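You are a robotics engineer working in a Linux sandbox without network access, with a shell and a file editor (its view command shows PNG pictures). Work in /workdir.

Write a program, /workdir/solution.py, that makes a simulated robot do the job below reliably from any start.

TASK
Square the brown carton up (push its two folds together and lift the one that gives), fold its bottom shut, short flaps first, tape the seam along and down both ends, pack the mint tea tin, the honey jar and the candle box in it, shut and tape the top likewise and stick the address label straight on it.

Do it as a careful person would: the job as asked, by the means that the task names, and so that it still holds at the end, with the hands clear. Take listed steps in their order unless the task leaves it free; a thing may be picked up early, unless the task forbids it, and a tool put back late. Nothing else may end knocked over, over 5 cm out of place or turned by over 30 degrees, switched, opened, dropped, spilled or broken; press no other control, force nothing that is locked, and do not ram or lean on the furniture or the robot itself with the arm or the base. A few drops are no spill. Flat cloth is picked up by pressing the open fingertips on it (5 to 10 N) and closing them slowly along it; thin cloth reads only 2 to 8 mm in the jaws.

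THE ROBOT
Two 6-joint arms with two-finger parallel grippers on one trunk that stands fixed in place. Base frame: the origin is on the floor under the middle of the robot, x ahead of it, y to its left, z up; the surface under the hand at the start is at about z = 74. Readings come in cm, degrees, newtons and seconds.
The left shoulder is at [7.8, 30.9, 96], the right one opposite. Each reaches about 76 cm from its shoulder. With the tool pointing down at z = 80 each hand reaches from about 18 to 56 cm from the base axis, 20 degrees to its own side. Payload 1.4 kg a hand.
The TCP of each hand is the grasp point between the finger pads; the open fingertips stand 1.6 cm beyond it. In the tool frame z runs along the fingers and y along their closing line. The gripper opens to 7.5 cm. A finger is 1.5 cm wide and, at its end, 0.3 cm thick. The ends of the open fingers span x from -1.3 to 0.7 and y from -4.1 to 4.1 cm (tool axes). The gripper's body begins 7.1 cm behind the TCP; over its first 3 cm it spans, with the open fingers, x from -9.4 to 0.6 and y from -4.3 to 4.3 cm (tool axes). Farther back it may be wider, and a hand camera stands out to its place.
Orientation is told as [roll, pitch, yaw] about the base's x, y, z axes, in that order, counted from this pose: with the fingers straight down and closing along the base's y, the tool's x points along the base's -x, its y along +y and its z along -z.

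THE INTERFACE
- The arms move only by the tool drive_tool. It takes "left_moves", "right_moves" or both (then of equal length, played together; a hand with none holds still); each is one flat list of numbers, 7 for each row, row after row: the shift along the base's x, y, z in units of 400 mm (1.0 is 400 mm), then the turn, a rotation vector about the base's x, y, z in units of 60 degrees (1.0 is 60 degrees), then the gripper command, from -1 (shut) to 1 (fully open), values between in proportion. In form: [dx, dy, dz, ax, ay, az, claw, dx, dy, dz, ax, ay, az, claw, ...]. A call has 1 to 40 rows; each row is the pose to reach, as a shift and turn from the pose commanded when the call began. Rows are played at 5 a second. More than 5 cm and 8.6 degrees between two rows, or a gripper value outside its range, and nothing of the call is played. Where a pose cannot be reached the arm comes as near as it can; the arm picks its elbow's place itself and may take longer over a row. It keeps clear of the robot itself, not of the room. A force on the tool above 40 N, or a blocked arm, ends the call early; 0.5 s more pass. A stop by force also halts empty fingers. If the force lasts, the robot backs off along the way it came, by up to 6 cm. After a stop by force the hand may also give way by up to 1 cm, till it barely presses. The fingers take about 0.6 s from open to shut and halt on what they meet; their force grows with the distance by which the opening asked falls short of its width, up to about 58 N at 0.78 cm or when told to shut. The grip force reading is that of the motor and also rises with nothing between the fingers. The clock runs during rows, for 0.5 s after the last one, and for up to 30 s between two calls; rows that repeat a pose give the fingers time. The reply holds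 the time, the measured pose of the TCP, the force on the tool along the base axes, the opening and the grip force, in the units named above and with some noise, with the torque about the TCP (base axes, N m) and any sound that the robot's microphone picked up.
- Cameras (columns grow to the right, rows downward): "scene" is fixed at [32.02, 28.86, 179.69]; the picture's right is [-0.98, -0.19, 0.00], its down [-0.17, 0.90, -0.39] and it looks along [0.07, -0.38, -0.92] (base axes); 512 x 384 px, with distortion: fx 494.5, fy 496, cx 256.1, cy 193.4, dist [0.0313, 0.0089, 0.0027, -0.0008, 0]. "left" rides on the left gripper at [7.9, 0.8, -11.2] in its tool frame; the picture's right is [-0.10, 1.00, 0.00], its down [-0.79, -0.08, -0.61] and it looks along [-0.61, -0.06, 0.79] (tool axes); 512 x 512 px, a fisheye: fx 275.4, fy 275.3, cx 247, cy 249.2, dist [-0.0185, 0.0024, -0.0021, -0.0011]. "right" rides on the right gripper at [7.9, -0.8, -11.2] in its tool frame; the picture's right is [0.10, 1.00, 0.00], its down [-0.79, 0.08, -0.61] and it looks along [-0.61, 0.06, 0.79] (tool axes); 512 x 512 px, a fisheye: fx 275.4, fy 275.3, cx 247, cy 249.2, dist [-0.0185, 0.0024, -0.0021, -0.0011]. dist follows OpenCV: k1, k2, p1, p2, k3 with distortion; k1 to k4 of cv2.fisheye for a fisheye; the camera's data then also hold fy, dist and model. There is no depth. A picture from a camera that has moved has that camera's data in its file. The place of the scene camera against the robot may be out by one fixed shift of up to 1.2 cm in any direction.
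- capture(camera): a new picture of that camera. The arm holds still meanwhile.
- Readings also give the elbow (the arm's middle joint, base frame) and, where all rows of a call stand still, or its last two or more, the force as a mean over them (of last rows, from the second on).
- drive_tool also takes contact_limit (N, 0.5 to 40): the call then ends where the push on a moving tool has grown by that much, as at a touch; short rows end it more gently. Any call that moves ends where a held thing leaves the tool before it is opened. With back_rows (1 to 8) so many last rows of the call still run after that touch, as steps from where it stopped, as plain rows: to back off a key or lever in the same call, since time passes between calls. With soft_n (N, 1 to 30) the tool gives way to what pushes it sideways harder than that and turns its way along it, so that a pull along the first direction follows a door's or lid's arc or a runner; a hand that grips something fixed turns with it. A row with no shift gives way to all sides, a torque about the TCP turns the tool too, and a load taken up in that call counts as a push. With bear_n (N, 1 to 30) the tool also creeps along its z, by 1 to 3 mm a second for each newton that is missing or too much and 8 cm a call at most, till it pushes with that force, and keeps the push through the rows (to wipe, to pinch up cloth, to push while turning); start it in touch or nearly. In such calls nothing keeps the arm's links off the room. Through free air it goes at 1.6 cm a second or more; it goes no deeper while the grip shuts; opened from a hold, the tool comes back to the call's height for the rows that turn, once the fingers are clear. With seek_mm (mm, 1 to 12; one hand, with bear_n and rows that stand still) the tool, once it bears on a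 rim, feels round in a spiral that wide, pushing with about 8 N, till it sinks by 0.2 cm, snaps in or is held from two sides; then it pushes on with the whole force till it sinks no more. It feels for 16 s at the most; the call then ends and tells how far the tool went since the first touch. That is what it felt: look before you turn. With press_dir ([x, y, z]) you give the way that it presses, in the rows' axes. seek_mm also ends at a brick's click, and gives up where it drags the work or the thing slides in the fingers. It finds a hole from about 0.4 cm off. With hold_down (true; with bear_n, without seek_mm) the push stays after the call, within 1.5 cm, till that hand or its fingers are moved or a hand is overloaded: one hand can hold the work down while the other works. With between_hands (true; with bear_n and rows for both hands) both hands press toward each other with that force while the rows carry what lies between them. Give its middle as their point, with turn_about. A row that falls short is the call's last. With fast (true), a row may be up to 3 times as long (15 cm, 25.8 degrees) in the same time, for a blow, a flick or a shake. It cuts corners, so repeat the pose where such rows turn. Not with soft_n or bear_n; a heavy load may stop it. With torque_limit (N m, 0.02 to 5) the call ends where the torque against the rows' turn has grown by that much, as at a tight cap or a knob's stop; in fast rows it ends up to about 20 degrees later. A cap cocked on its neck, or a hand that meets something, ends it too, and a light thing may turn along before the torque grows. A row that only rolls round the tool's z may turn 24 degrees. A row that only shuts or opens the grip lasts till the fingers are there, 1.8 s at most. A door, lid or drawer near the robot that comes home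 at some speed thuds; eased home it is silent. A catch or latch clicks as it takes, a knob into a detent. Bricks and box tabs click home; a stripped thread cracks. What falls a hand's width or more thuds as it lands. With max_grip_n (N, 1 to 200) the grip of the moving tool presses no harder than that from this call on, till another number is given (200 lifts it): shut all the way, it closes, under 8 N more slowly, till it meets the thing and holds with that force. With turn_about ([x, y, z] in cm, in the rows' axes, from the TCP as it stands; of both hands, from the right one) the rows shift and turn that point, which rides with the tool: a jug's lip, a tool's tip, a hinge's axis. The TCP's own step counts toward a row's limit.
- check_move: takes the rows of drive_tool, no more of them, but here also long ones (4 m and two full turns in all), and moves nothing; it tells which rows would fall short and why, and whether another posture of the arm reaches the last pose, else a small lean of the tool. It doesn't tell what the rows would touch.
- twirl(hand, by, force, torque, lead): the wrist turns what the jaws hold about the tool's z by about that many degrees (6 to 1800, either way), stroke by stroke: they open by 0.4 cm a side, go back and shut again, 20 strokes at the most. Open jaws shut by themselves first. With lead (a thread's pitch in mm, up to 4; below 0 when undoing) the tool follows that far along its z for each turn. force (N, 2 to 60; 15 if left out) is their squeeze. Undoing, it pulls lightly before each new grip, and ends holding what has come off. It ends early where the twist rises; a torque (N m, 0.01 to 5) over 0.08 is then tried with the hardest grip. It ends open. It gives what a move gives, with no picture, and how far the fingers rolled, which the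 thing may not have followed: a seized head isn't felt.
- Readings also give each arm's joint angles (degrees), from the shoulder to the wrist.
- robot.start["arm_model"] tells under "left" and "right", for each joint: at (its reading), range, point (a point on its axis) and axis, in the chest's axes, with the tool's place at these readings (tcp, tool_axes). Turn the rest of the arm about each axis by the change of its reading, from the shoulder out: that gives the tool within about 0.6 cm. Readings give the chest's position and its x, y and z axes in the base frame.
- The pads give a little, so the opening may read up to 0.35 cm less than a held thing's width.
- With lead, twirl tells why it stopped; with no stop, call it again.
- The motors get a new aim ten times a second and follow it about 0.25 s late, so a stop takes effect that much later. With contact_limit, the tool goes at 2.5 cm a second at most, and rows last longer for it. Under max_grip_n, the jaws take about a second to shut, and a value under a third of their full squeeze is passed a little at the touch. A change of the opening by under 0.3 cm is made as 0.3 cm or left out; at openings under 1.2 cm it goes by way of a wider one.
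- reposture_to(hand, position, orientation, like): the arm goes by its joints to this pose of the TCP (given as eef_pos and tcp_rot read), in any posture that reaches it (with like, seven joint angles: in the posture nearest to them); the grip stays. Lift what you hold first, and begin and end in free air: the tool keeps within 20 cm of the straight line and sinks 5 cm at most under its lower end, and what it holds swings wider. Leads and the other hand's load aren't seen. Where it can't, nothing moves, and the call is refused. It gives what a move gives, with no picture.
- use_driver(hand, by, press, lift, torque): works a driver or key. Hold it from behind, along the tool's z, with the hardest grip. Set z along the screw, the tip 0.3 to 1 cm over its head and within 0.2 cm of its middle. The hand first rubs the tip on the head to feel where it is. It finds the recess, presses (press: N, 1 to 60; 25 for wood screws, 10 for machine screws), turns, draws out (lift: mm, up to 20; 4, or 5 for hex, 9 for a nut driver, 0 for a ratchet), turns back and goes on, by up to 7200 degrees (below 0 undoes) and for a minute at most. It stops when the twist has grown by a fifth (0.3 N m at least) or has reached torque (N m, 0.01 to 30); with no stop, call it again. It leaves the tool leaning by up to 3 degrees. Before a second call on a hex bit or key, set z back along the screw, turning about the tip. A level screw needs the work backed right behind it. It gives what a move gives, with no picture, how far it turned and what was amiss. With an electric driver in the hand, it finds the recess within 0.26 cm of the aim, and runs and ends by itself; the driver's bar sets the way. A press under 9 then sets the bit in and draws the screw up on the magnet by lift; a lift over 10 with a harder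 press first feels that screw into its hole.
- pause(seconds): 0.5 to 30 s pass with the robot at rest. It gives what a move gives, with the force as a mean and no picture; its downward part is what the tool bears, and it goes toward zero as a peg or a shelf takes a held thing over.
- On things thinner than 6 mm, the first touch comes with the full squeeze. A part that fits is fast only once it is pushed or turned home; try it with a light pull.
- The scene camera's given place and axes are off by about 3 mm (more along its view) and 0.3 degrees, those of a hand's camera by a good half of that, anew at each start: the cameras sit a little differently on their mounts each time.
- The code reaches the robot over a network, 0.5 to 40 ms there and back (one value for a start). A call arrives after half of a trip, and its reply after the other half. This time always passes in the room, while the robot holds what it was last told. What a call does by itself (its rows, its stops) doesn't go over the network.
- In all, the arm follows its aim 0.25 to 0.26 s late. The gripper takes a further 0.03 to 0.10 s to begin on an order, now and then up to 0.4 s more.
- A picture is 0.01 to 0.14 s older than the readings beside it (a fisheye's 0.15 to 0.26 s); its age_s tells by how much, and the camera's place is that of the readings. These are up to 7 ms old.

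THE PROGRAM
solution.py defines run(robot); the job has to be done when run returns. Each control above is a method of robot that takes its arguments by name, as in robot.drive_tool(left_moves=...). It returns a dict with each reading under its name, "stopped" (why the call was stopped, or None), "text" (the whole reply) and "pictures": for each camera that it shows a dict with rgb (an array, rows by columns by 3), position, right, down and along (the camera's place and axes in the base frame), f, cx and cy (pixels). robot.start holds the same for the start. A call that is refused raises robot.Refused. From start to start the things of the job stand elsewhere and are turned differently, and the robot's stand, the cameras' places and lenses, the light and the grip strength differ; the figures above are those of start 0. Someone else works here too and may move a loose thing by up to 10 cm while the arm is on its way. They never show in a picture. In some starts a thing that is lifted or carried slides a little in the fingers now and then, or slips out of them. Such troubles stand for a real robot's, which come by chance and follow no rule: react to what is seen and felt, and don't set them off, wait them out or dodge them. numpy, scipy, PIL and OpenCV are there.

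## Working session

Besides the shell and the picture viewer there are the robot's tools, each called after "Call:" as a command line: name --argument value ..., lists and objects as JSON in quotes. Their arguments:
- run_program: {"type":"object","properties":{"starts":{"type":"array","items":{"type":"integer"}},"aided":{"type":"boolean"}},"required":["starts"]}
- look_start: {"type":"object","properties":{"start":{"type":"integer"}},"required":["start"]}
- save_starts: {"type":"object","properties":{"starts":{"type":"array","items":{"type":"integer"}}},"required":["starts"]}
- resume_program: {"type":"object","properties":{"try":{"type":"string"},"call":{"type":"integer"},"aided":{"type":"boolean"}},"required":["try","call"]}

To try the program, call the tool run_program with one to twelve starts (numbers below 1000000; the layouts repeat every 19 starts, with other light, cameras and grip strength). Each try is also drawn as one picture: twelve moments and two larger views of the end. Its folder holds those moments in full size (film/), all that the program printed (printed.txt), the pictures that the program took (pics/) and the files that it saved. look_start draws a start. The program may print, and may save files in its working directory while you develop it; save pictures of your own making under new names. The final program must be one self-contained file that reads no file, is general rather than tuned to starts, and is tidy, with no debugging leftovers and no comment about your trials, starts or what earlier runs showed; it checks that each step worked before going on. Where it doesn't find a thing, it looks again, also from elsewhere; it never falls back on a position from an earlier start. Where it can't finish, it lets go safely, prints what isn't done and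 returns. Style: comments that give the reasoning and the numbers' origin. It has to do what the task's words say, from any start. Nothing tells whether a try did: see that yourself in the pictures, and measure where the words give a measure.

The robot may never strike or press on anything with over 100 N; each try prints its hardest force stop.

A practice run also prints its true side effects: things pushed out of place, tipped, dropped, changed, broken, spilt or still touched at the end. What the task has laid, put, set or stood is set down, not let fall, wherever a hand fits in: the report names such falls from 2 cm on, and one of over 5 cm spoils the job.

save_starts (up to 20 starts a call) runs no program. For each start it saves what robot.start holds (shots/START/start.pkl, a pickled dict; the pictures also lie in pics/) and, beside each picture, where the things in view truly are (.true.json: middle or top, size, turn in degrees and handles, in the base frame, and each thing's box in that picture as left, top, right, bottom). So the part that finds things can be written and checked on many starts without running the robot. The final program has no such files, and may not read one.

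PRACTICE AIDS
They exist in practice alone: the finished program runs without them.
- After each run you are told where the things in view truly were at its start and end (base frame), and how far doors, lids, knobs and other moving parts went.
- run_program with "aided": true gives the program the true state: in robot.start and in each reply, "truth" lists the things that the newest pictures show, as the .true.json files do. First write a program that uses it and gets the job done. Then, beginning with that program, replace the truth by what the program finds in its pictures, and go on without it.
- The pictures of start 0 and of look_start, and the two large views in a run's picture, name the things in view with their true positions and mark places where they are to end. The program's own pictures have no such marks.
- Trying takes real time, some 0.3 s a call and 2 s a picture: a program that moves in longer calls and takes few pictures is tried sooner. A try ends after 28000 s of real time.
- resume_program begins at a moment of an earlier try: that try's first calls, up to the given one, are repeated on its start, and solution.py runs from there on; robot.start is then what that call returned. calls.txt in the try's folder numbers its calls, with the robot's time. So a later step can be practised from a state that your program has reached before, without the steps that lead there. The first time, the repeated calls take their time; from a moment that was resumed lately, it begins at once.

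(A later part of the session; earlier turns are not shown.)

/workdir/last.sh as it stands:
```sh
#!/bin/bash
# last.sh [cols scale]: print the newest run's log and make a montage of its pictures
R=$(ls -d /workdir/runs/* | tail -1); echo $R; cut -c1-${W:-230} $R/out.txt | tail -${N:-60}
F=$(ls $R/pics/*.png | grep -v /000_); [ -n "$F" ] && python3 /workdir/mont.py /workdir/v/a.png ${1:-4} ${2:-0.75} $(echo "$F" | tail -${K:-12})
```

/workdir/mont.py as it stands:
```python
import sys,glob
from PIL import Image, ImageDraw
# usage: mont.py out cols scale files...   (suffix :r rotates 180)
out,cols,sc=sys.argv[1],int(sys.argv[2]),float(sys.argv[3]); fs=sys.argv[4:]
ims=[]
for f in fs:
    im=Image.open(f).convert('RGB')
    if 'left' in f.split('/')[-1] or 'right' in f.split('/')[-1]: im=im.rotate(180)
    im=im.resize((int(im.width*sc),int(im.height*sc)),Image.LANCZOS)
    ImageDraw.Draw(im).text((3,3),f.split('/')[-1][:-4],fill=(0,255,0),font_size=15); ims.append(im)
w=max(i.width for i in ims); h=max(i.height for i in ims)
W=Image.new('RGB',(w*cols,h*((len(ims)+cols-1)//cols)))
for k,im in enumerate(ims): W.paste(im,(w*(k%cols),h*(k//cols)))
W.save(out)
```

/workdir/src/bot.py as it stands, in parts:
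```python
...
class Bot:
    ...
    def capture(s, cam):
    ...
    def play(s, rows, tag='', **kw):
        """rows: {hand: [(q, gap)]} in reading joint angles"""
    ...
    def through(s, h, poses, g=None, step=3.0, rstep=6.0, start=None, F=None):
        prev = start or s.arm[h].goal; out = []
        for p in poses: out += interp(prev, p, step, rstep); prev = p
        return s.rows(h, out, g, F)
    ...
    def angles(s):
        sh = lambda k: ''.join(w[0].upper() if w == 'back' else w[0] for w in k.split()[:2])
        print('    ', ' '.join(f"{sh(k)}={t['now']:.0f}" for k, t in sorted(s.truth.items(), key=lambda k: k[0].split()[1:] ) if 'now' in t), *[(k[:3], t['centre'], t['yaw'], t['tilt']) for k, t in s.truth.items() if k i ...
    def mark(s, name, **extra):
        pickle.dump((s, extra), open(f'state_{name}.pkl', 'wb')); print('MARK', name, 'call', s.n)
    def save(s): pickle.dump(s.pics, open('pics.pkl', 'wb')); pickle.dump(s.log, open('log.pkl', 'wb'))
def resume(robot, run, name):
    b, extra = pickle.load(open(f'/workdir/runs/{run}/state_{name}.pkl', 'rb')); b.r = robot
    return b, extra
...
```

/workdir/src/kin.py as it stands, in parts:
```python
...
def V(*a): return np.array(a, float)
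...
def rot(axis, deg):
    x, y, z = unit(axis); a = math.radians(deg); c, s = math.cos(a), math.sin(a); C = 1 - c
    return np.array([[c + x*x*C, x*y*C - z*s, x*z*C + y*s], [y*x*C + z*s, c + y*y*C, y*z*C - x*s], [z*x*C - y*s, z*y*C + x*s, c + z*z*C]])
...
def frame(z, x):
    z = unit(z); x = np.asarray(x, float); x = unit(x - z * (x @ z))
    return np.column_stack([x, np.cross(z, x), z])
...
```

```bash
cd /workdir && cat src/cam.py && cat cal.py && cat fitm.py && ls runs runs/009_start18 && cat runs/009_start18/out.txt | tail -40
```

```text
import numpy as np, cv2, json
from kin import *
class Cam:
    def __init__(s, d):
        s.rgb = d.get('rgb'); s.p = np.array(d['position'], float)
        R = np.column_stack([d['right'], d['down'], d['along']]); u, _, vt = np.linalg.svd(R); s.R = u @ vt
        s.f = V(d['f'], d.get('fy', d['f'])); s.c = V(d['cx'], d['cy']); s.k = np.array(d.get('dist', [0] * 5), float); s.fish = d.get('model') == 'fisheye'
    def project(s, P):
        c = (np.asarray(P, float) - s.p) @ s.R; k = s.k
        if s.fish:
            r = np.hypot(c[..., 0], c[..., 1]) + 1e-12; t = np.arctan2(r, c[..., 2]); t2 = t * t
            d = t * (1 + t2 * (k[0] + t2 * (k[1] + t2 * (k[2] + t2 * k[3]))))
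            return c[..., :2] * (d / r)[..., None] * s.f + s.c
        x, y = c[..., 0] / c[..., 2], c[..., 1] / c[..., 2]; r2 = x * x + y * y
        g = 1 + r2 * (k[0] + r2 * (k[1] + r2 * k[4]))
        return np.stack([x * g + 2 * k[2] * x * y + k[3] * (r2 + 2 * x * x), y * g + k[2] * (r2 + 2 * y * y) + 2 * k[3] * x * y], -1) * s.f + s.c
    def rays(s, uv):
        m = (np.asarray(uv, float) - s.c) / s.f; k = s.k
        if s.fish:
            d = np.hypot(m[..., 0], m[..., 1]) + 1e-12; t = d.copy()
            for _ in range(8):
                t2 = t * t; t = d / (1 + t2 * (k[0] + t2 * (k[1] + t2 * (k[2] + t2 * k[3]))))
            c = np.concatenate([m * (np.sin(t) / d)[..., None], np.cos(t)[..., None]], -1)
        else:
            x, y = m[..., 0].copy(), m[..., 1].copy()
            for _ in range(8):
                r2 = x * x + y * y; g = 1 + r2 * (k[0] + r2 * (k[1] + r2 * k[4]))
                x, y = (m[..., 0] - 2 * k[2] * x * y - k[3] * (r2 + 2 * x * x)) / g, (m[..., 1] - k[2] * (r2 + 2 * y * y) - 2 * k[3] * x * y) / g
            c = np.stack([x, y, np.ones_like(x)], -1); c /= np.linalg.norm(c, axis=-1, keepdims=True)
        return c @ s.R.T
    def on_plane(s, uv, z):
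        d = s.rays(uv); return s.p + d * ((z - s.p[2]) / d[..., 2])[..., None]
    def sample(s, P, img=None):
        uv = s.project(P).astype(np.float32)
        return cv2.remap(s.rgb if img is None else img, uv[..., 0], uv[..., 1], cv2.INTER_CUBIC)
def load(path):
    d = json.load(open(path[:-4] + '.json')); d['rgb'] = cv2.imread(path)[..., ::-1].copy(); return Cam(d)
def topview(c, x0, x1, y0, y1, z, res, grid=5):
    xs = np.arange(x1, x0, -res); ys = np.arange(y1, y0, -res)
    P = np.stack(np.broadcast_arrays(xs[:, None], ys[None, :], z), -1); im = c.sample(P).copy()
    if grid:
        for x in np.arange(np.ceil(x0 / grid) * grid, x1, grid):
            r = int(round((x1 - x) / res)); im[min(r,len(xs)-1), ::3] = (0, 255, 255); cv2.putText(im, f'{x:g}', (0, r), 0, 0.4, (0, 255, 0))
        for y in np.arange(np.ceil(y0 / grid) * grid, y1, grid):
            r = int(round((y1 - y) / res)); im[::3, min(r,len(ys)-1)] = (0, 255, 255); cv2.putText(im, f'{y:g}', (r, 10), 0, 0.4, (0, 255, 0))
    return im
import sys,pickle,copy; sys.path.insert(0,'src')
from cam import *
from scipy.optimize import least_squares
from scipy.ndimage import map_coordinates
np.set_printoptions(precision=2,suppress=True,linewidth=200)
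def chans(rgb,sig):
    x=cv2.GaussianBlur(rgb.astype(np.float32),(0,0),sig)+2; L=np.log(x)
    a=L[...,0]-L[...,1]; b=L[...,1]-L[...,2]
    ok=((a+b)>0.3)&(x[...,0]>55)&(a-0.45*b<0.25)
    return a-0.45*b,L[...,1],ok
def flat_model(C,yaw):
    ex=rot(Z,yaw)@X; ey=np.cross(Z,ex)   # ex: toward right fold ; ey: away from the robot
    pts=[]
    def seg(a,b,kind,n):
        a=V(*a);b=V(*b)
        for t in np.linspace(0.06,0.94,n):
            p=a+(b-a)*t; d=unit(b-a); w=lambda v:ex*v[0]+ey*v[1]+Z*v[2]
            pts.append((V(C[0],C[1],0)+w(p),w(d),kind))
    E=12.3; zt=75.25
    zl=lambda u:74.7+(u+11)/15*0.55
    # counter-clockwise seen from above: inside on the left
    seg((-10.7,-E,zl(-10.7)),(3.7,-E,zt),0,14); seg((4.3,-E,zt),(25.7,-E,zt),0,22)
    seg((25.7,E,zt),(4.3,E,zt),0,22); seg((3.7,E,zt),(-10.7,E,zl(-10.7)),0,14)
    seg((26,-4.8,zt),(26,4.8,zt),0,10); seg((-11,4.8,74.7),(-11,-4.8,74.7),0,10)
    seg((4,-E,zt),(4,-4.8,zt),1,8); seg((4,4.8,zt),(4,E,zt),1,8)
    for v in (-4.8,4.8):
        seg((-11,v,74.7),(4,v,zt),2,14); seg((4,v,zt),(26,v,zt),2,20)
    return np.array([p[0] for p in pts]),np.array([p[1] for p in pts]),np.array([p[2] for p in pts])
def moved(c,x):
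    d=copy.copy(c); d.R=from_rotvec(x[3:6])@c.R; d.p=c.p+x[:3]; return d
def normals(c,P,D):
    u=c.project(P); t=c.project(P+0.05*D)-u; t/=np.linalg.norm(t,axis=1,keepdims=True)
    return u,np.stack([-t[:,1],t[:,0]],1)
def S(img,uv,order=1): return map_coordinates(img,[uv[...,1],uv[...,0]],order=order,mode='constant')
def fit(c,P,D,K):
    h,l,ok=chans(c.rgb,2.0); okf=cv2.erode(ok.astype(np.uint8),np.ones((5,5))).astype(np.float32)
    best=(-9,None); m=K==0
    g=np.arange(-10,10.1,1.0)
    u,n=normals(c,P[m],D[m])
    for a in g:
      for b in g:
        for e in np.arange(-6,6.1,2):
            x=np.r_[0,0,0,c.R@V(a,b,e)]; d=moved(c,x); u=d.project(P[m])
            o=np.rint(u+6*n).astype(int).clip(0,511); i=np.rint(u-6*n).astype(int).clip(0,511)
            sc=(np.clip(h[o[:,1],o[:,0]]-h[i[:,1],i[:,0]],-0.025,0.025)*okf[o[:,1],o[:,0]]*okf[i[:,1],i[:,0]]).sum()
            if sc>best[0]: best=(sc,x)
    x=best[1]
    for rng,sig in [(14,2),(9,1.5),(6,1.2),(3,1),(3,1)]:
        h,l,ok=chans(c.rgb,sig); d=moved(c,x); u,n=normals(d,P,D)
        t=np.arange(-rng,rng+.01,.25); U=u[:,None]+n[:,None]*t[None,:,None]; nn=n[:,None]
        e=(S(h,U+1.5*nn)-S(h,U-1.5*nn))/0.012
        rid=(S(l,U+3*nn)+S(l,U-3*nn))/2-S(l,U)
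        e=np.where((K==0)[:,None],e,np.where((K==1)[:,None],rid/0.1,rid/0.015))
        val=(S(okf,U+7*nn)>.99)&(S(okf,U-7*nn)>.99)
        e=e*val; j=e.argmax(1); w=e.max(1)>0.7
        if rng>9: w&=K<2
        tgt=U[np.arange(len(j)),j]; ww=np.where(K==0,0.6,1)[w]
        f=lambda x: np.r_[((moved(c,x).project(P[w])-tgt[w])*n[w]).sum(1)*ww,x[:3]*0.3]
        r=least_squares(f,x,loss='soft_l1' if rng>6 else 'cauchy',f_scale=rng/6); x=r.x
    return x,w,r.fun[:-3]
if __name__=='__main__':
    out={}
    for run in sys.argv[1:]:
        pics=pickle.load(open(f'runs/{run}/pics.pkl','rb')); P,D,K=flat_model((40.68,-8.1),-85.2); res=[]; ims=[]
        for pic,lg in pics[1:]:
            c=Cam(pic); x,w,r=fit(c,P,D,K); d=moved(c,x); h=lg['cam']; last=lg['last']
            p=V(*last[h+'_eef_pos']); R=rpy(*last[h+'_tcp_rot']); q=np.delete(last[h+'_joint angles'],2)
            dR=from_rotvec(x[3:]); pt=d.p+dR@(p-c.p)
            print(h[0],w.sum(),np.median(np.abs(r)).round(2),'q',q.round(0),'dtcp',pt-p,'rot(tool)',R.T@x[3:])
            res.append(dict(h=h,q=q,p=p,R=R,dp=pt-p,w=x[3:],n=w.sum(),res=np.median(np.abs(r)),cmd=(lg['p'][h],lg['R'][h]),F=last[h+'_force'],T=last[h+'_torque'],camp=c.p,camR=c.R,x=x))
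            im=c.rgb.copy()
            for u,k in zip(d.project(P),w): cv2.circle(im,tuple(np.rint(u).astype(int)),1,(0,255,0) if k else (0,0,255),-1)
            ims.append(im[::-1,::-1])
        pickle.dump(res,open(f'runs/{run}/cal.pkl','wb'))
        cv2.imwrite('v/a.png',np.vstack([np.hstack(ims[0:3]),np.hstack(ims[22:25])])[...,::-1])
import sys,pickle; sys.path.insert(0,'src')
from kin import *
from scipy.optimize import least_squares
np.set_printoptions(precision=2,suppress=True,linewidth=200)
def grav(h,q):
    p,R,pts,ax=fk(h,q,True)
    ms=[(1.2,(pts[1]+pts[2])/2,1),(1.0,(pts[2]+pts[3])/2,2),(0.45,pts[3],3),(0.35,pts[4],4),(0.75,pts[4]+R@V(0.5,0,6),5)]
    return np.array([sum(np.cross(c-pts[j],-Z*m*0.098)@ax[j] for m,c,k in ms if k>=j) for j in range(6)])
def fit(h,rs,use,show=True):
    Q=np.array([ik(h,r['p'],r['R'])[0] for r in rs]); E=np.array([ik(h,*r['cmd'])[0] for r in rs])-Q
    G=np.array([grav(h,q) for q in Q])
    names=dict(off=6,t=3,rb=3,cam=3,camp=3,sag=6,back=6,gain=6); sig=dict(off=20,t=20,rb=10,cam=1,camp=0.4,sag=5,back=2,gain=5)
    def un(x):
        d={k:np.zeros(n) for k,n in names.items()}; i=0
        for k in use: d[k]=x[i:i+names[k]]; i+=names[k]
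        return d
    def f(x):
        d=un(x); out=[]
        for r,q,e,g in zip(rs,Q,E,G):
            p,R=fk(h,q+d['off']+d['sag']*g+d['back']*np.sign(e)+d['gain']*(q-V(0,20,90,50,90,0))/100); b=V(6,30*SIDE[h],96); Rb=from_rotvec(d['rb'])
            p=b+Rb@(p-b)+d['t']+R@d['camp']; R=Rb@R@from_rotvec(d['cam'])
            out.append(np.r_[(p-r['p']-r['dp']),rotvec(R@(from_rotvec(r['w'])@r['R']).T)*0.4])
        return np.r_[np.ravel(out),np.concatenate([d[k]/sig[k]*0.2 for k in use])]
    s=least_squares(f,np.zeros(sum(names[k] for k in use)),loss='soft_l1',f_scale=0.4); d=un(s.x); r=s.fun[:6*len(rs)].reshape(-1,6)
    if show: print('  ',h,'rms',r.std(0)*[1,1,1,2.5,2.5,2.5],' '.join(f'{k}={d[k]}' for k in use))
    return d,r
if __name__=='__main__':
  for use in [['off'],['off','t'],['off','t','cam','camp'],['off','t','cam','camp','sag'],['off','t','cam','camp','back']]:
    print(use)
    for h in ('right','left'):
      for run in sys.argv[1:]:
        res=pickle.load(open(f'runs/{run}/cal.pkl','rb'))
        fit(h,[r for r in res if r['h']==h and r['n']>90],use)
runs:
002_start18
003_start18
004_start18
004_start37
005_start18
006_start18
007_start18
008_start18
009_start18

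runs/009_start18:
calls.txt
film
film.png
log.pkl
out.txt
pics
pics.pkl
printed.txt
solution.py
state_down.pkl
state_push.pkl
[6]  r 42.9 -38.0 78.6 e 0.3 0.4 0.1 r 1 -1 0 F 5 -1 -2
[7]  l 39.7 -0.1 75.7 e -0.3 0.7 -0.0 r 1 1 0 F -6 5 2
     lb=0 fb=0 Bb=0 lt=0 ft=0 Bt=0 lw=2 Bw=178 ('bro', [41.0, -10.4, 74.2], -86.0, 0) ('red', [40.6, -50.0, 76.9], 0.0, 0)
[8]  l 37.6 0.9 75.6 e 0.4 0.5 -0.0 r 1 -1 1 F 4 -0 0
[8]  r 43.0 -39.5 76.0 e -0.1 -0.1 -0.0 r -0 0 -0 F 0 1 2
     lb=0 fb=0 Bb=0 lt=0 ft=0 Bt=0 lw=2 Bw=178 ('bro', [41.0, -10.5, 74.2], -86.0, 0) ('red', [40.6, -50.0, 76.9], 0.0, 0)
[9]  l 37.6 0.6 75.2 e 0.0 0.1 0.2 r 0 -0 0 F -6 5 5
[9]  r 40.9 -38.1 75.9 e -0.1 -0.2 -0.0 r -0 0 -0 F 4 -2 -3
     lb=0 Bb=0 fb=0 lt=0 ft=0 Bt=0 lw=2 Bw=178 ('bro', [41.0, -10.7, 74.2], -85.0, 0) ('red', [40.6, -50.0, 76.9], 0.0, 0)
MARK down call 11
[12] 2 l 37.7 0.4 75.3 e -0.0 0.2 0.1 r 0 0 0 F -5 6 6
[12] 2 r 40.9 -37.8 75.9 e -0.4 0.4 -0.1 r 1 1 -0 F 4 -2 -2
     rb=-0 lb=0 Bb=0 fb=0 lt=0 ft=0 Bt=0 lw=2 Bw=178 ('bro', [41.0, -10.8, 74.2], -85.0, 0) ('red', [40.6, -50.0, 76.9], 0.0, 0)
[13] 5 l 37.7 0.4 75.3 e 0.0 0.2 0.1 r 0 0 0 F -5 9 6
[13] 5 r 40.9 -37.8 75.9 e -0.5 0.5 -0.2 r 1 1 -0 F 4 -4 -1
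     rb=-0 lb=0 Bb=0 fb=0 lt=0 ft=0 Bt=0 lw=2 Bw=178 ('bro', [41.0, -10.8, 74.2], -85.0, 0) ('red', [40.6, -50.0, 76.9], 0.0, 0)
[14] 8 l 37.7 0.4 75.3 e 0.1 0.1 0.2 r 0 0 0 F -4 11 5
[14] 8 r 40.9 -37.8 75.9 e -0.6 0.6 -0.1 r 1 1 -0 F 4 -7 -3
     rb=-0 lb=0 Bb=0 fb=0 lt=0 ft=0 Bt=0 lw=2 Bw=178 ('bro', [41.0, -10.8, 74.2], -85.0, 0) ('red', [40.6, -50.0, 76.9], 0.0, 0)
[15] 11 l 37.7 0.4 75.3 e 0.1 -0.0 0.3 r 0 0 0 F -3 12 5
[15] 11 r 40.9 -37.8 75.9 e -0.7 0.8 -0.2 r 1 1 -0 F 4 -10 -1
     rb=-0 lb=0 Bb=0 fb=0 lt=0 ft=0 Bt=0 lw=2 Bw=178 ('bro', [41.0, -10.8, 74.2], -85.0, 0) ('red', [40.6, -50.0, 76.9], 0.0, 0)
[16] 14 l 37.7 0.4 75.3 e 0.1 -0.1 0.3 r -0 0 0 F -4 16 5
[16] 14 r 40.9 -37.8 76.2 e -0.8 0.9 -0.1 r 1 1 -0 F 1 -12 -3
     rb=-0 lb=0 Bb=0 fb=0 lt=0 ft=0 Bt=0 lw=2 Bw=178 ('bro', [40.9, -10.8, 74.3], -85.0, 1) ('red', [40.6, -50.0, 76.9], 0.0, 0)
[17] 17 l 37.7 0.4 75.3 e 0.1 -0.2 0.3 r -0 0 0 F -5 17 4
[17] 17 r 40.9 -37.8 76.5 e -0.8 1.0 -0.0 r 1 2 -0 F 1 -14 -4
     rb=-0 lb=0 Bb=0 fb=0 lt=0 ft=0 Bt=0 lw=2 Bw=178 ('bro', [40.9, -10.8, 74.4], -85.0, 1) ('red', [40.6, -50.0, 76.9], 0.0, 0)
[18] 20 l 37.7 0.4 75.3 e 0.1 -0.2 0.3 r -0 0 0 F -6 21 5
[18] 20 r 40.9 -37.8 76.8 e -0.8 1.1 0.1 r 2 2 -0 F 0 -16 -2
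     rb=-0 lb=0 Bb=0 fb=0 lt=0 ft=0 Bt=0 lw=2 Bw=178 ('bro', [40.9, -10.8, 74.5], -86.0, 2) ('red', [40.6, -50.0, 76.9], 0.0, 0)
[19] 24 l 37.7 0.4 75.3 e 0.2 -0.4 0.4 r -1 -0 0 F -5 26 4
[19] 24 r 40.9 -37.8 77.2 e -0.9 1.2 0.3 r 2 2 -0 F 2 -22 0
     rb=-0 lb=-0 Bb=-0 fb=0 lt=0 ft=0 Bt=0 lw=9 Bw=171 ('bro', [40.9, -10.9, 74.2], -86.0, 0) ('red', [40.6, -50.0, 76.9], 0.0, 0)
[20] 28 l 37.7 0.4 75.3 e 0.4 -0.6 0.5 r -1 -1 0 F -2 25 2
[20] 28 r 40.9 -37.8 77.6 e -1.0 1.4 0.6 r 2 3 -1 F 1 -21 2
     rb=-0 lb=-0 Bb=-0 fb=0 lt=0 ft=0 Bt=0 lw=12 Bw=168 ('bro', [41.1, -11.0, 74.2], -86.0, 0) ('red', [40.6, -50.0, 76.9], 0.0, 0)
     rb=-0 lb=-0 Bb=-0 fb=0 lt=0 ft=0 Bt=0 lw=12 Bw=168 ('bro', [41.1, -11.0, 74.2], -86.0, 0) ('red', [40.6, -50.0, 76.9], 0.0, 0)
MARK push call 23
```

```bash
cd /workdir && cat shots/18/pics/*scene*.true.json | head -c 6000; ls shots/18/pics
```

```text
{"time_s": 0.0, "things": [{"name": "brown carton", "centre": [40.7, -8.1, 74.2], "size": [22.0, 9.6, 0.4], "yaw": -85.0, "tilt": 0, "foot_top_z": [74.0, 74.3]}, {"name": "mint tea tin", "centre": [31.5, 24.4, 78.0], "size": [5.0, 5.0, 6.8], "yaw": -90.0, "tilt": 0, "foot_top_z": [74.6, 81.4], "box": [127, 177, 154, 206]}, {"name": "brown carton inside", "top": [36.5, -8.5, 81.8], "size": [20.8, 13.8], "yaw": -85.0}, {"name": "honey jar", "centre": [31.5, 17.0, 77.8], "size": [5.0, 5.0, 6.4], "yaw": -90.0, "tilt": 0, "foot_top_z": [74.6, 81.0], "box": [155, 188, 177, 213]}, {"name": "candle box", "centre": [31.5, 9.6, 77.1], "size": [9.0, 4.6, 5.0], "yaw": 0.0, "tilt": 0, "foot_top_z": [74.6, 79.6], "box": [177, 189, 207, 230]}, {"name": "address label", "centre": [49.4, 17.0, 81.5], "size": [7.6, 11.4, 0.0], "yaw": -90.0, "tilt": 0, "foot_top_z": [81.4, 81.6], "box": [169, 116, 210, 160]}, {"name":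 "brown carton front bottom flap", "centre": [32.1, -8.8, 74.2], "handles": [[28.9, -5.5, 74.2]], "moves": "turns", "axis": [-0.08, 1.0, 0.0], "pivot": [35.9, -8.5, 74.2], "now": 0.0, "shut_open": [90.0, 0.0], "box": [215, 223, 279, 252]}, {"name": "brown carton left bottom flap", "centre": [32.2, -5.3, 74.8], "handles": [[29.4, -7.9, 74.9]], "moves": "turns", "axis": [0.08, -1.0, 0.03], "pivot": [36.0, -5.0, 74.8], "now": 0.0, "shut_open": [90.0, 0.0], "box": [216, 208, 275, 247]}, {"name": "brown carton left wall", "centre": [40.4, -4.6, 74.8], "moves": "turns", "axis": [-1.0, -0.08, 0.0], "pivot": [41.0, -12.1, 74.9], "now": 2.0, "shut_open": [90.0, 0.0], "box": [222, 179, 280, 221]}, {"name": "brown carton back bottom flap", "centre": [33.3, -23.8, 75.1], "handles": [[30.6, -27.6, 75.1]], "moves": "turns", "axis": [0.08, -1.0, 0.0], "pivot": [37.1, -23.5, 75.1], "now": 0.0, "shut_open": [90.0, 0.0], "box": [269, 222, 353, 270]}, {"name": "brown carton back wall", "centre": [41.9, -23.1, 75.1], "moves": "turns", "axis": [-1.0, -0.08, 0.0], "pivot": [42.8, -34.0, 74.9], "now": 178.0, "shut_open": [90.0, 0.0], "box": [275, 197, 362, 243]}, {"name": "brown carton left top flap", "centre": [48.7, -4.0, 74.8], "handles": [[51.6, -3.7, 74.8]], "moves": "turns", "axis": [-0.08, 1.0, -0.03], "pivot": [44.8, -4.3, 74.8], "now": 0.0, "shut_open": [90.0, 0.0], "box": [232, 155, 254, 182]}, {"name": "brown carton front top flap", "centre": [49.3, -7.4, 74.2], "handles": [[52.3, -7.2, 74.2]], "moves": "turns", "axis": [0.08, -1.0, 0.0], "pivot": [45.5, -7.7, 74.2], "now": 0.0, "shut_open": [90.0, 0.0]}, {"name": "brown carton back top flap", "centre": [50.5, -22.4, 75.1], "handles": [[53.5, -22.1, 75.1]], "moves": "turns", "axis": [-0.08, 1.0, 0.0], "pivot": [46.7, -22.7, 75.1], "now":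 0.0, "shut_open": [90.0, 0.0], "box": [303, 169, 365, 209]}, {"name": "gift tray", "centre": [31.5, 17.0, 74.7], "size": [22.0, 14.0, 1.4], "yaw": -90.0, "tilt": 0, "foot_top_z": [74.0, 75.4], "box": [121, 168, 214, 241]}, {"name": "leaflet", "centre": [69.0, -15.0, 87.3], "size": [42.0, 19.3, 26.5], "yaw": -90.0, "tilt": 0, "foot_top_z": [74.0, 100.5], "box": [240, 32, 421, 175]}]}000_left.json
000_left.png
000_left.true.json
000_right.json
000_right.png
000_right.true.json
000_scene.json
000_scene.png
000_scene.true.json
```

View /workdir/runs/009_start18/film.png

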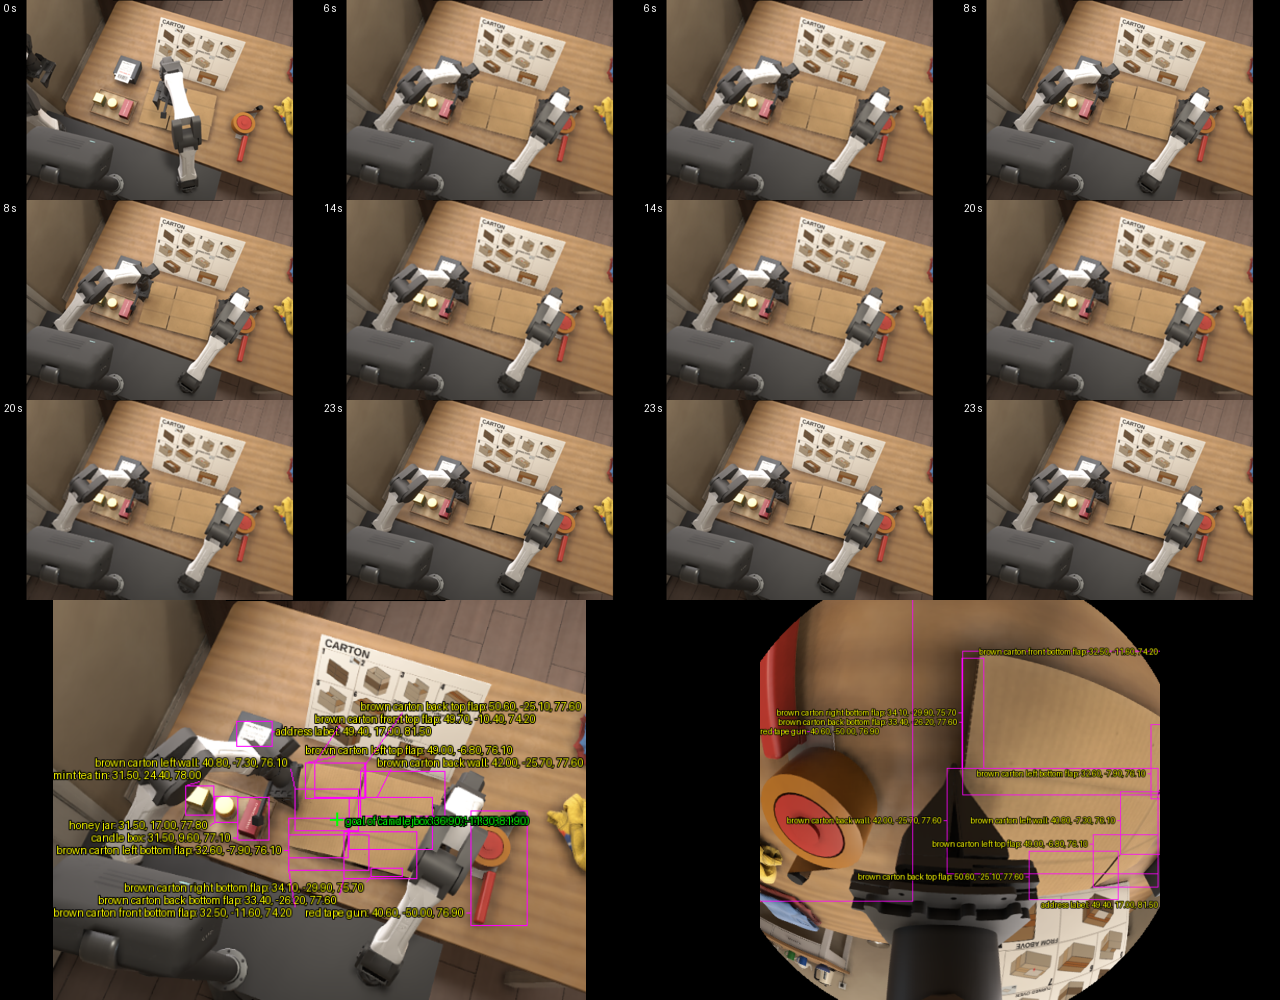

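```bash
cd /workdir && cat > src/exp.py <<'E'
from bot import *
def tip(p, R, off=(-0.3, 0, 1.6)): return V(*p) - R @ V(*off), R
def run(robot):
    b, _ = resume(robot, '009_start18', 'push')
    try:
        C = V(41.1, -11.0, 74); ex = rot(Z, -86) @ X; ey = np.cross(Z, ex)
        W = lambda u, v, z: C + ex * u + ey * v + Z * z
        RL = rot(ey, -28) @ frame(-Z, -ey)
        def right(th, back=2.0, lean=0):
            c, s = math.cos(math.radians(th)), math.sin(math.radians(th))
            RR = rot(ey, lean) @ frame(-Z, -ey)
            f = W(11 + 15 * c + 0.8, -1, 0.3 + 15 * s)
            return tip(f + RR[:, 2] * back, RR)
        def step(th, F, lean=0, lu=-11.0):
            b.play({'left': b.through('left', [tip(W(lu, -2, -0.1), RL)], F=ex*F-Z*2), 'right': b.through('right', [right(th, lean=lean)], F=-ex*F, step=1.0)}, tag=th); b.angles()
        for th, F in ((20, 14), (30, 8), (45, 5), (60, 3), (75, 2), (90, 2)):
            step(th, F, lean=12)
        b.mark('sq90')
        b.capture('left'); b.capture('right'); b.capture('scene')
        for th in (80, 65, 50):
            step(th, 0, lean=12)
        b.capture('scene'); b.angles()
    finally: b.save()
E
```

```text
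(no output)
```

Call:
resume_program --try "009_start18" --call 23 --aided true

```text
start 18: the program ran to its end; ended at 35 s after 13 calls; force stops 0; side effects: parcel right is still touched; parcel left is still touched; picture: runs/010_start18/film.png
truly, at the start (base frame, cm): brown carton middle [40.7, -8.1, 74.2], turned -85.0 degrees; mint tea tin middle [31.5, 24.4, 78.0], turned -90.0 degrees; brown carton inside top [36.5, -8.5, 81.8], turned -85.0 degrees; honey jar middle [31.5, 17.0, 77.8], turned -90.0 degrees; candle box middle [31.5, 9.6, 77.1], turned 0.0 degrees; address label middle [49.4, 17.0, 81.5], turned -90.0 degrees; brown carton front bottom flap middle [32.1, -8.8, 74.2], turned to 0.0 degrees (shut 90.0, open 0.0); brown carton left bottom flap middle [32.2, -5.3, 74.8], turned to 0.0 degrees (shut 90.0, open 0.0); brown carton left wall middle [40.4, -4.6, 74.8], turned to 2.0 degrees (shut 90.0, open 0.0); brown carton back bottom flap middle [33.3, -23.8, 75.1], turned to 0.0 degrees (shut 90.0, open 0.0); brown carton back wall middle [41.9, -23.1, 75.1], turned to 178.0 degrees (shut 90.0, open 0.0); brown carton left top flap middle [48.7, -4.0, 74.8], turned to 0.0 degrees (shut 90.0, open 0.0); brown carton front top flap middle [49.3, -7.4, 74.2], turned to 0.0 degrees (shut 90.0, open 0.0); brown carton back top flap middle [50.5, -22.4, 75.1], turned to 0.0 degrees (shut 90.0, open 0.0); gift tray middle [31.5, 17.0, 74.7], turned -90.0 degrees; leaflet middle [69.0, -15.0, 87.3], turned -90.0 degrees
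truly, at the end (base frame, cm): brown carton middle [41.7, -11.0, 74.2], turned -83.0 degrees; mint tea tin middle [31.5, 24.4, 78.0], turned -90.0 degrees; brown carton inside top [37.5, -11.5, 81.9], turned -83.0 degrees; honey jar middle [31.5, 17.0, 77.8], turned -90.0 degrees; candle box middle [31.5, 9.6, 77.1], turned 0.0 degrees; address label middle [49.4, 17.0, 81.5], turned -90.0 degrees; brown carton left wall middle [40.9, -4.5, 80.4], turned to 51.6 degrees (shut 90.0, open 0.0); brown carton right bottom flap middle [35.4, -27.6, 80.1], turned to -0.0 degrees (shut 90.0, open 0.0); brown carton left bottom flap middle [32.8, -5.5, 80.4], turned to -0.0 degrees (shut 90.0, open 0.0); brown carton left top flap middle [49.1, -3.6, 80.3], turned to 1.4 degrees (shut 90.0, open 0.0); brown carton back wall middle [42.8, -20.2, 86.3], turned to 128.4 degrees (shut 90.0, open 0.0); brown carton back bottom flap middle [34.2, -21.2, 86.3], turned to -0.0 degrees (shut 90.0, open 0.0); brown carton front bottom flap middle [33.1, -12.0, 74.2], turned to 0.1 degrees (shut 90.0, open 0.0); brown carton back top flap middle [51.4, -19.2, 86.3], turned to 0.0 degrees (shut 90.0, open 0.0); gift tray middle [31.5, 17.0, 74.7], turned -90.0 degrees; red tape gun middle [40.6, -50.0, 76.9], turned 0.0 degrees
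truly, parts that move: brown carton front bottom flap turns from 90 (shut) to 0 (open) degrees: 0 at the start, 0 to 0.1 on the way, 0.1 at the end; brown carton left bottom flap turns from 90 (shut) to 0 (open) degrees: 0 at the start, 0 to 0 on the way, -0 at the end; brown carton left wall turns from 90 (shut) to 0 (open) degrees: 2 at the start, 2 to 91 on the way, 51.6 at the end; brown carton back bottom flap turns from 90 (shut) to 0 (open) degrees: 0 at the start, 0 to 0 on the way, -0 at the end; brown carton back wall turns from 90 (shut) to 0 (open) degrees: 178 at the start, 89 to 178 on the way, 128.4 at the end; brown carton left top flap turns from 90 (shut) to 0 (open) degrees: 0 at the start, 0 to 2.1 on the way, 1.4 at the end; brown carton front top flap turns from 90 (shut) to 0 (open) degrees: 0 at the start, 0 to 0.1 on the way, 0.1 at the end; brown carton back top flap turns from 90 (shut) to 0 (open) degrees: 0 at the start, 0 to 0 on the way, 0 at the end
wall 17
```

```bash
cd /workdir && ./last.sh 4 0.7
```

```text
/workdir/runs/010_start18
[24] 20 l 38.0 0.6 75.3 e 0.1 -0.4 0.3 r -1 -0 0 F -7 14 5
[24] 20 r 41.6 -36.8 79.0 e -0.8 0.1 0.2 r -1 2 -0 F -4 -10 2
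     rb=-0 lb=-0 Bb=-0 fb=0 lt=0 ft=0 Bt=0 lw=16 Bw=164 ('bro', [41.4, -11.0, 74.2], -85.0, 0) ('red', [40.6, -50.0, 76.9], 0.0, 0)
[25] 30 l 38.0 0.6 75.3 e 0.1 -0.2 0.2 r -1 0 -0 F -5 9 4
[25] 30 r 41.5 -35.7 81.4 e -0.0 -0.7 0.2 r -1 0 -0 F 2 -10 0
     rb=-0 lb=-0 Bb=-0 fb=0 lt=0 ft=0 Bt=0 lw=17 Bw=163 ('bro', [41.6, -10.9, 74.8], -83.0, 3) ('red', [40.6, -50.0, 76.9], 0.0, 0)
[26] 45 l 38.0 0.6 75.3 e 0.1 -0.1 0.1 r -1 0 0 F -3 5 4
[26] 45 r 41.4 -33.4 84.5 e 0.5 -0.8 0.3 r -2 -1 0 F 1 -7 0
     rb=-0 lb=-0 Bb=-0 fb=0 lt=-0 ft=0 Bt=-0 lw=39 Bw=141 ('bro', [41.9, -10.9, 74.2], -82.0, 0) ('red', [40.6, -50.0, 76.9], 0.0, 0)
[27] 60 l 38.0 0.6 75.3 e 0.1 -0.1 0.1 r -1 0 0 F -5 4 4
[27] 60 r 41.1 -30.3 86.9 e 0.2 -1.1 0.8 r -2 -1 0 F 0 -6 2
     rb=-0 lb=-0 Bb=-0 fb=0 lt=-0 ft=0 Bt=-0 lw=55 Bw=125 ('bro', [41.9, -10.9, 74.2], -82.0, 0)
[28] 75 l 38.0 0.6 75.3 e 0.0 -0.0 0.1 r -1 0 0 F -4 2 4
[28] 75 r 40.9 -26.7 88.4 e -0.0 -0.3 0.4 r -0 -0 0 F 1 -2 1
     rb=-0 lb=-0 Bb=-0 fb=0 lt=-0 ft=0 Bt=0 lw=75 Bw=105 ('bro', [42.0, -11.0, 74.3], -82.0, 0)
[29] 90 l 38.0 0.6 75.3 e 0.1 0.0 0.1 r -1 0 0 F -4 3 3
[29] 90 r 40.6 -22.8 88.9 e -0.2 -0.3 0.2 r -0 0 0 F -1 -5 -2
     rb=-0 lb=-0 Bb=-0 fb=0 lt=2 ft=0 Bt=0 lw=91 Bw=89 ('bro', [41.9, -11.0, 74.3], -82.0, 1)
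MARK sq90 call 29
[33] 80 l 38.0 0.6 75.3 e 0.1 0.1 0.1 r -1 0 0 F -2 3 4
[33] 80 r 40.8 -25.4 88.7 e -0.2 -0.2 0.0 r -0 1 -0 F 0 -0 2
     rb=-0 lb=-0 Bb=-0 fb=0 lt=1 rt=-0 Bt=0 lw=82 rw=82 Bw=98 ('bro', [41.8, -11.0, 74.3], -83.0, 1)
[34] 65 l 38.0 0.6 75.3 e 0.1 0.1 0.1 r -1 0 0 F -2 2 4
[34] 65 r 41.1 -29.1 87.5 e 0.1 -0.1 -0.0 r 0 0 -0 F 0 0 2
     rb=-0 lb=-0 Bb=-0 fb=0 lt=1 rt=-0 Bt=0 lw=67 rw=67 Bw=113 ('bro', [41.8, -11.0, 74.3], -83.0, 0)
[35] 50 l 38.0 0.6 75.3 e 0.1 0.1 0.1 r -1 0 0 F -3 2 4
[35] 50 r 41.3 -32.4 85.4 e 0.0 -0.1 -0.1 r -0 0 -0 F -0 -0 3
     rb=-0 lb=-0 Bb=-0 fb=0 lt=1 rt=-0 Bt=0 lw=52 rw=52 Bw=128 ('bro', [41.7, -11.0, 74.2], -83.0, 0)
     rb=-0 lb=-0 Bb=-0 fb=0 lt=1 rt=-0 Bt=0 lw=52 rw=52 Bw=128 ('bro', [41.7, -11.0, 74.2], -83.0, 0)
```

View /workdir/v/a.png

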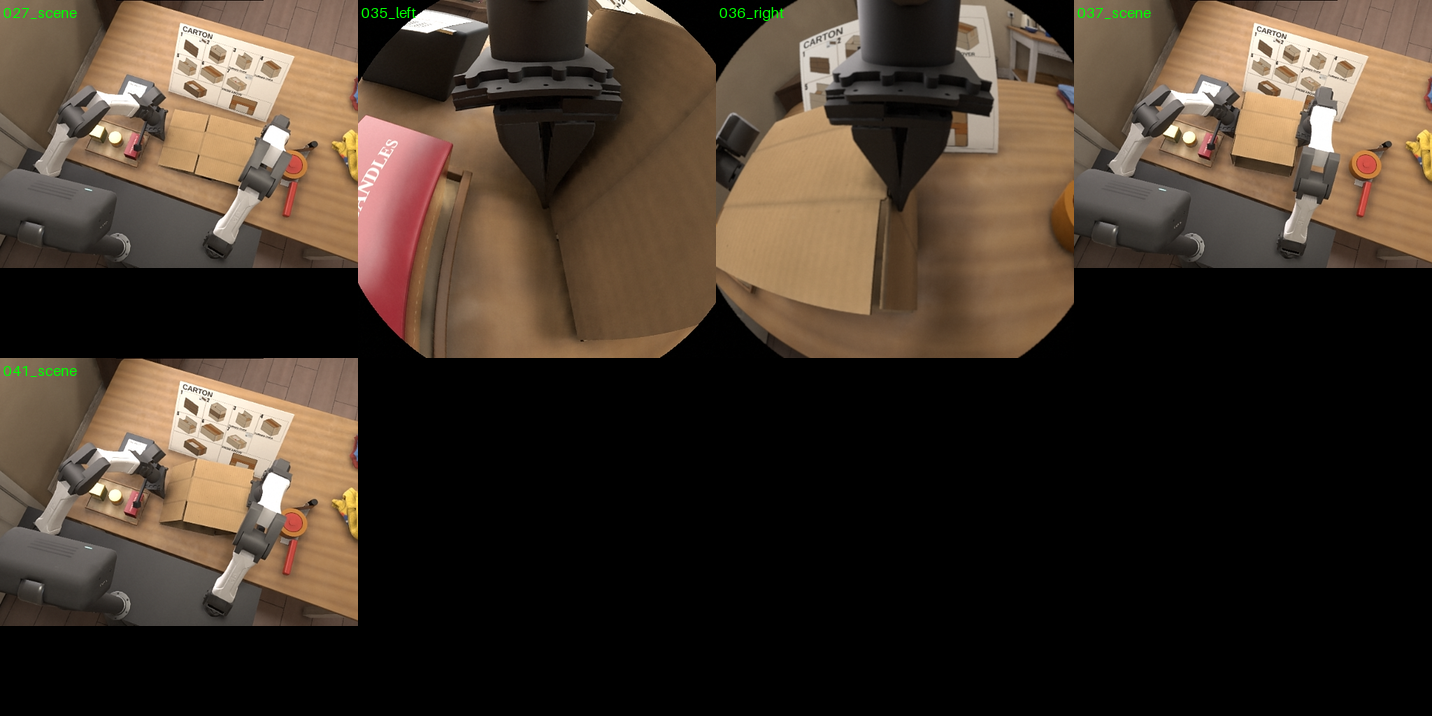

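```bash
cd /workdir && cat > src/exp.py <<'E'
from bot import *
def tip(p, R, off=(-0.3, 0, 1.6)): return V(*p) - R @ V(*off), R
def run(robot):
    b, _ = resume(robot, '010_start18', 'sq90')
    try:
        C = V(41.8, -11.0, 74); ex = rot(Z, -83) @ X; ey = np.cross(Z, ex)
        W = lambda u, v, z: C + ex * u + ey * v + Z * z
        def right(th, back=2.0, lean=12):
            c, s = math.cos(math.radians(th)), math.sin(math.radians(th))
            RR = rot(ey, lean) @ frame(-Z, -ey)
            f = W(11 + 15 * c + 0.8, -1, 0.3 + 15 * s)
            return tip(f + RR[:, 2] * back, RR)
        def arc(a, c):
            b.play({'right': b.through('right', [right(t, lean=12 + max(0, t - 90) * 0.6) for t in np.linspace(a, c, 1 + int(abs(a - c) / 5))], step=1.5)}, tag=c); b.angles()
        arc(90, 40); arc(40, 25); arc(25, 15)
        arc(15, 90); arc(90, 105); arc(105, 115)
        b.capture('left'); b.capture('scene'); b.angles()
        arc(115, 70); arc(70, 50);  arc(50, 30)
        b.capture('scene'); b.angles()
    finally: b.save()
E
```

```text
(no output)
```

Call:
resume_program --try "010_start18" --call 29 --aided true

```text
start 18: the program ran to its end; ended at 48 s after 12 calls; force stops 0; side effects: none; picture: runs/011_start18/film.png
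truly, at the start (base frame, cm): brown carton middle [40.7, -8.1, 74.2], turned -85.0 degrees; mint tea tin middle [31.5, 24.4, 78.0], turned -90.0 degrees; brown carton inside top [36.5, -8.5, 81.8], turned -85.0 degrees; honey jar middle [31.5, 17.0, 77.8], turned -90.0 degrees; candle box middle [31.5, 9.6, 77.1], turned 0.0 degrees; address label middle [49.4, 17.0, 81.5], turned -90.0 degrees; brown carton front bottom flap middle [32.1, -8.8, 74.2], turned to 0.0 degrees (shut 90.0, open 0.0); brown carton left bottom flap middle [32.2, -5.3, 74.8], turned to 0.0 degrees (shut 90.0, open 0.0); brown carton left wall middle [40.4, -4.6, 74.8], turned to 2.0 degrees (shut 90.0, open 0.0); brown carton back bottom flap middle [33.3, -23.8, 75.1], turned to 0.0 degrees (shut 90.0, open 0.0); brown carton back wall middle [41.9, -23.1, 75.1], turned to 178.0 degrees (shut 90.0, open 0.0); brown carton left top flap middle [48.7, -4.0, 74.8], turned to 0.0 degrees (shut 90.0, open 0.0); brown carton front top flap middle [49.3, -7.4, 74.2], turned to 0.0 degrees (shut 90.0, open 0.0); brown carton back top flap middle [50.5, -22.4, 75.1], turned to 0.0 degrees (shut 90.0, open 0.0); gift tray middle [31.5, 17.0, 74.7], turned -90.0 degrees; leaflet middle [69.0, -15.0, 87.3], turned -90.0 degrees
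truly, at the end (base frame, cm): brown carton middle [41.9, -10.4, 74.2], turned -86.0 degrees; mint tea tin middle [31.5, 24.4, 78.0], turned -90.0 degrees; brown carton inside top [37.7, -10.7, 81.8], turned -86.0 degrees; honey jar middle [31.5, 17.0, 77.8], turned -90.0 degrees; candle box middle [31.5, 9.6, 77.1], turned 0.0 degrees; address label middle [49.4, 17.0, 81.5], turned -90.0 degrees; brown carton left wall middle [41.4, -4.0, 80.3], turned to 50.6 degrees (shut 90.0, open 0.0); brown carton right wall middle [43.1, -26.2, 80.1], turned to 50.6 degrees (shut 90.0, open 0.0); brown carton left bottom flap middle [33.2, -4.6, 80.3], turned to -0.0 degrees (shut 90.0, open 0.0); brown carton right bottom flap middle [34.9, -26.8, 80.0], turned to -0.0 degrees (shut 90.0, open 0.0); brown carton left top flap middle [49.6, -3.4, 80.2], turned to 1.4 degrees (shut 90.0, open 0.0); brown carton right top flap middle [51.3, -25.6, 80.0], turned to -0.0 degrees (shut 90.0, open 0.0); brown carton front bottom flap middle [33.3, -11.0, 74.2], turned to 0.1 degrees (shut 90.0, open 0.0); red tape gun middle [40.6, -50.0, 76.9], turned 0.0 degrees; brown carton front top flap middle [50.5, -9.7, 74.2], turned to 0.4 degrees (shut 90.0, open 0.0); brown carton back wall middle [42.6, -19.8, 86.2], turned to 129.4 degrees (shut 90.0, open 0.0)
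truly, parts that move: brown carton front bottom flap turns from 90 (shut) to 0 (open) degrees: 0 at the start, 0 to 0.1 on the way, 0.1 at the end; brown carton left bottom flap turns from 90 (shut) to 0 (open) degrees: 0 at the start, 0 to 0 on the way, -0 at the end; brown carton left wall turns from 90 (shut) to 0 (open) degrees: 2 at the start, 2 to 100.7 on the way, 50.6 at the end; brown carton back bottom flap turns from 90 (shut) to 0 (open) degrees: 0 at the start, 0 to 0 on the way, -0 at the end; brown carton back wall turns from 90 (shut) to 0 (open) degrees: 178 at the start, 79.3 to 178 on the way, 129.4 at the end; brown carton left top flap turns from 90 (shut) to 0 (open) degrees: 0 at the start, 0 to 5.5 on the way, 1.4 at the end; brown carton front top flap turns from 90 (shut) to 0 (open) degrees: 0 at the start, 0 to 0.4 on the way, 0.4 at the end; brown carton back top flap turns from 90 (shut) to 0 (open) degrees: 0 at the start, -0.2 to 0 on the way, -0.2 at the end
wall 23
```

```bash
cd /workdir && ./last.sh 4 0.7
```

```text
/workdir/runs/011_start18
[30] 40 r 43.3 -34.2 83.6 e -0.1 -0.2 -0.1 r -0 0 -0 F -1 -0 2
     rb=-0 lb=-0 Bb=-0 fb=0 lt=1 ft=0 Bt=0 lw=41 Bw=139 ('bro', [42.1, -10.8, 74.2], -81.0, 0) ('red', [40.6, -50.0, 76.9], 0.0, 0)
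[31] 25 r 43.6 -36.3 80.2 e -0.2 -0.2 -0.1 r -0 0 -0 F 1 1 1
     rb=-0 lb=-0 Bb=-0 fb=0 lt=1 ft=0 lw=33 Bw=147 ('bro', [42.1, -10.8, 74.2], -81.0, 0) ('red', [40.6, -50.0, 76.9], 0.0, 0)
[32] 15 r 43.7 -37.2 77.8 e -0.3 0.0 -0.1 r -0 1 0 F 0 1 1
     rb=-0 lb=-0 fb=0 Bb=-0 lt=1 ft=0 lw=33 Bw=147 ('bro', [42.1, -10.8, 74.2], -81.0, 0) ('red', [40.6, -50.0, 76.9], 0.0, 0)
[33] 90 r 41.9 -22.8 88.9 e 0.1 -0.5 0.0 r -1 -0 1 F 3 -2 1
     rb=-0 lb=-0 Bb=-0 fb=0 lt=2 ft=0 Bt=0 lw=89 Bw=91 ('bro', [42.4, -10.9, 74.3], -80.0, 1)
[34] 105 r 41.5 -18.9 88.4 e -0.7 -2.8 -0.4 r -6 2 -0 F -0 -7 4
     rb=-0 lb=-0 Bb=-0 fb=0 lt=6 ft=0 Bt=0 lw=96 Bw=84 ('bro', [41.8, -11.0, 74.2], -85.0, 0)
[35] 115 r 41.2 -16.4 87.5 e -0.3 -4.3 -0.2 r -10 1 -1 F 0 -11 7
     rb=-0 lb=-0 Bb=-0 fb=0 lt=5 ft=0 Bt=0 lw=101 Bw=79 ('bro', [41.9, -11.1, 74.3], -86.0, 1)
     rb=-0 lb=-0 Bb=-0 fb=0 lt=5 rt=-0 Bt=0 rw=101 lw=101 Bw=79 ('bro', [41.9, -11.1, 74.3], -86.0, 1)
[38] 70 r 42.6 -27.9 88.0 e 0.1 -0.1 -0.1 r -0 0 -0 F -4 0 -0
     lb=-0 rb=-0 Bb=-0 fb=0 rt=-0 lt=1 Bt=-0 lw=68 rw=68 Bw=112 ('bro', [41.9, -10.4, 74.2], -86.0, 0)
[39] 50 r 43.1 -32.4 85.4 e -0.1 -0.1 -0.0 r -0 0 -0 F -0 0 3
     lb=-0 rb=-0 fb=0 Bb=-0 lt=1 rt=-0 Bt=-0 lw=51 rw=51 Bw=129 ('bro', [41.9, -10.4, 74.2], -86.0, 0)
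[40] 30 r 43.5 -35.7 81.4 e -0.1 0.0 -0.1 r -0 0 -0 F 0 1 2
     lb=-0 rb=-0 fb=0 lt=1 rt=-0 lw=51 rw=51 Bw=129 ('bro', [41.9, -10.4, 74.2], -86.0, 0) ('red', [40.6, -50.0, 76.9], 0.0, 0)
     lb=-0 rb=-0 fb=0 Bb=-0 lt=1 rt=-0 lw=51 Bw=129 ('bro', [41.9, -10.4, 74.2], -86.0, 0) ('red', [40.6, -50.0, 76.9], 0.0, 0)
```

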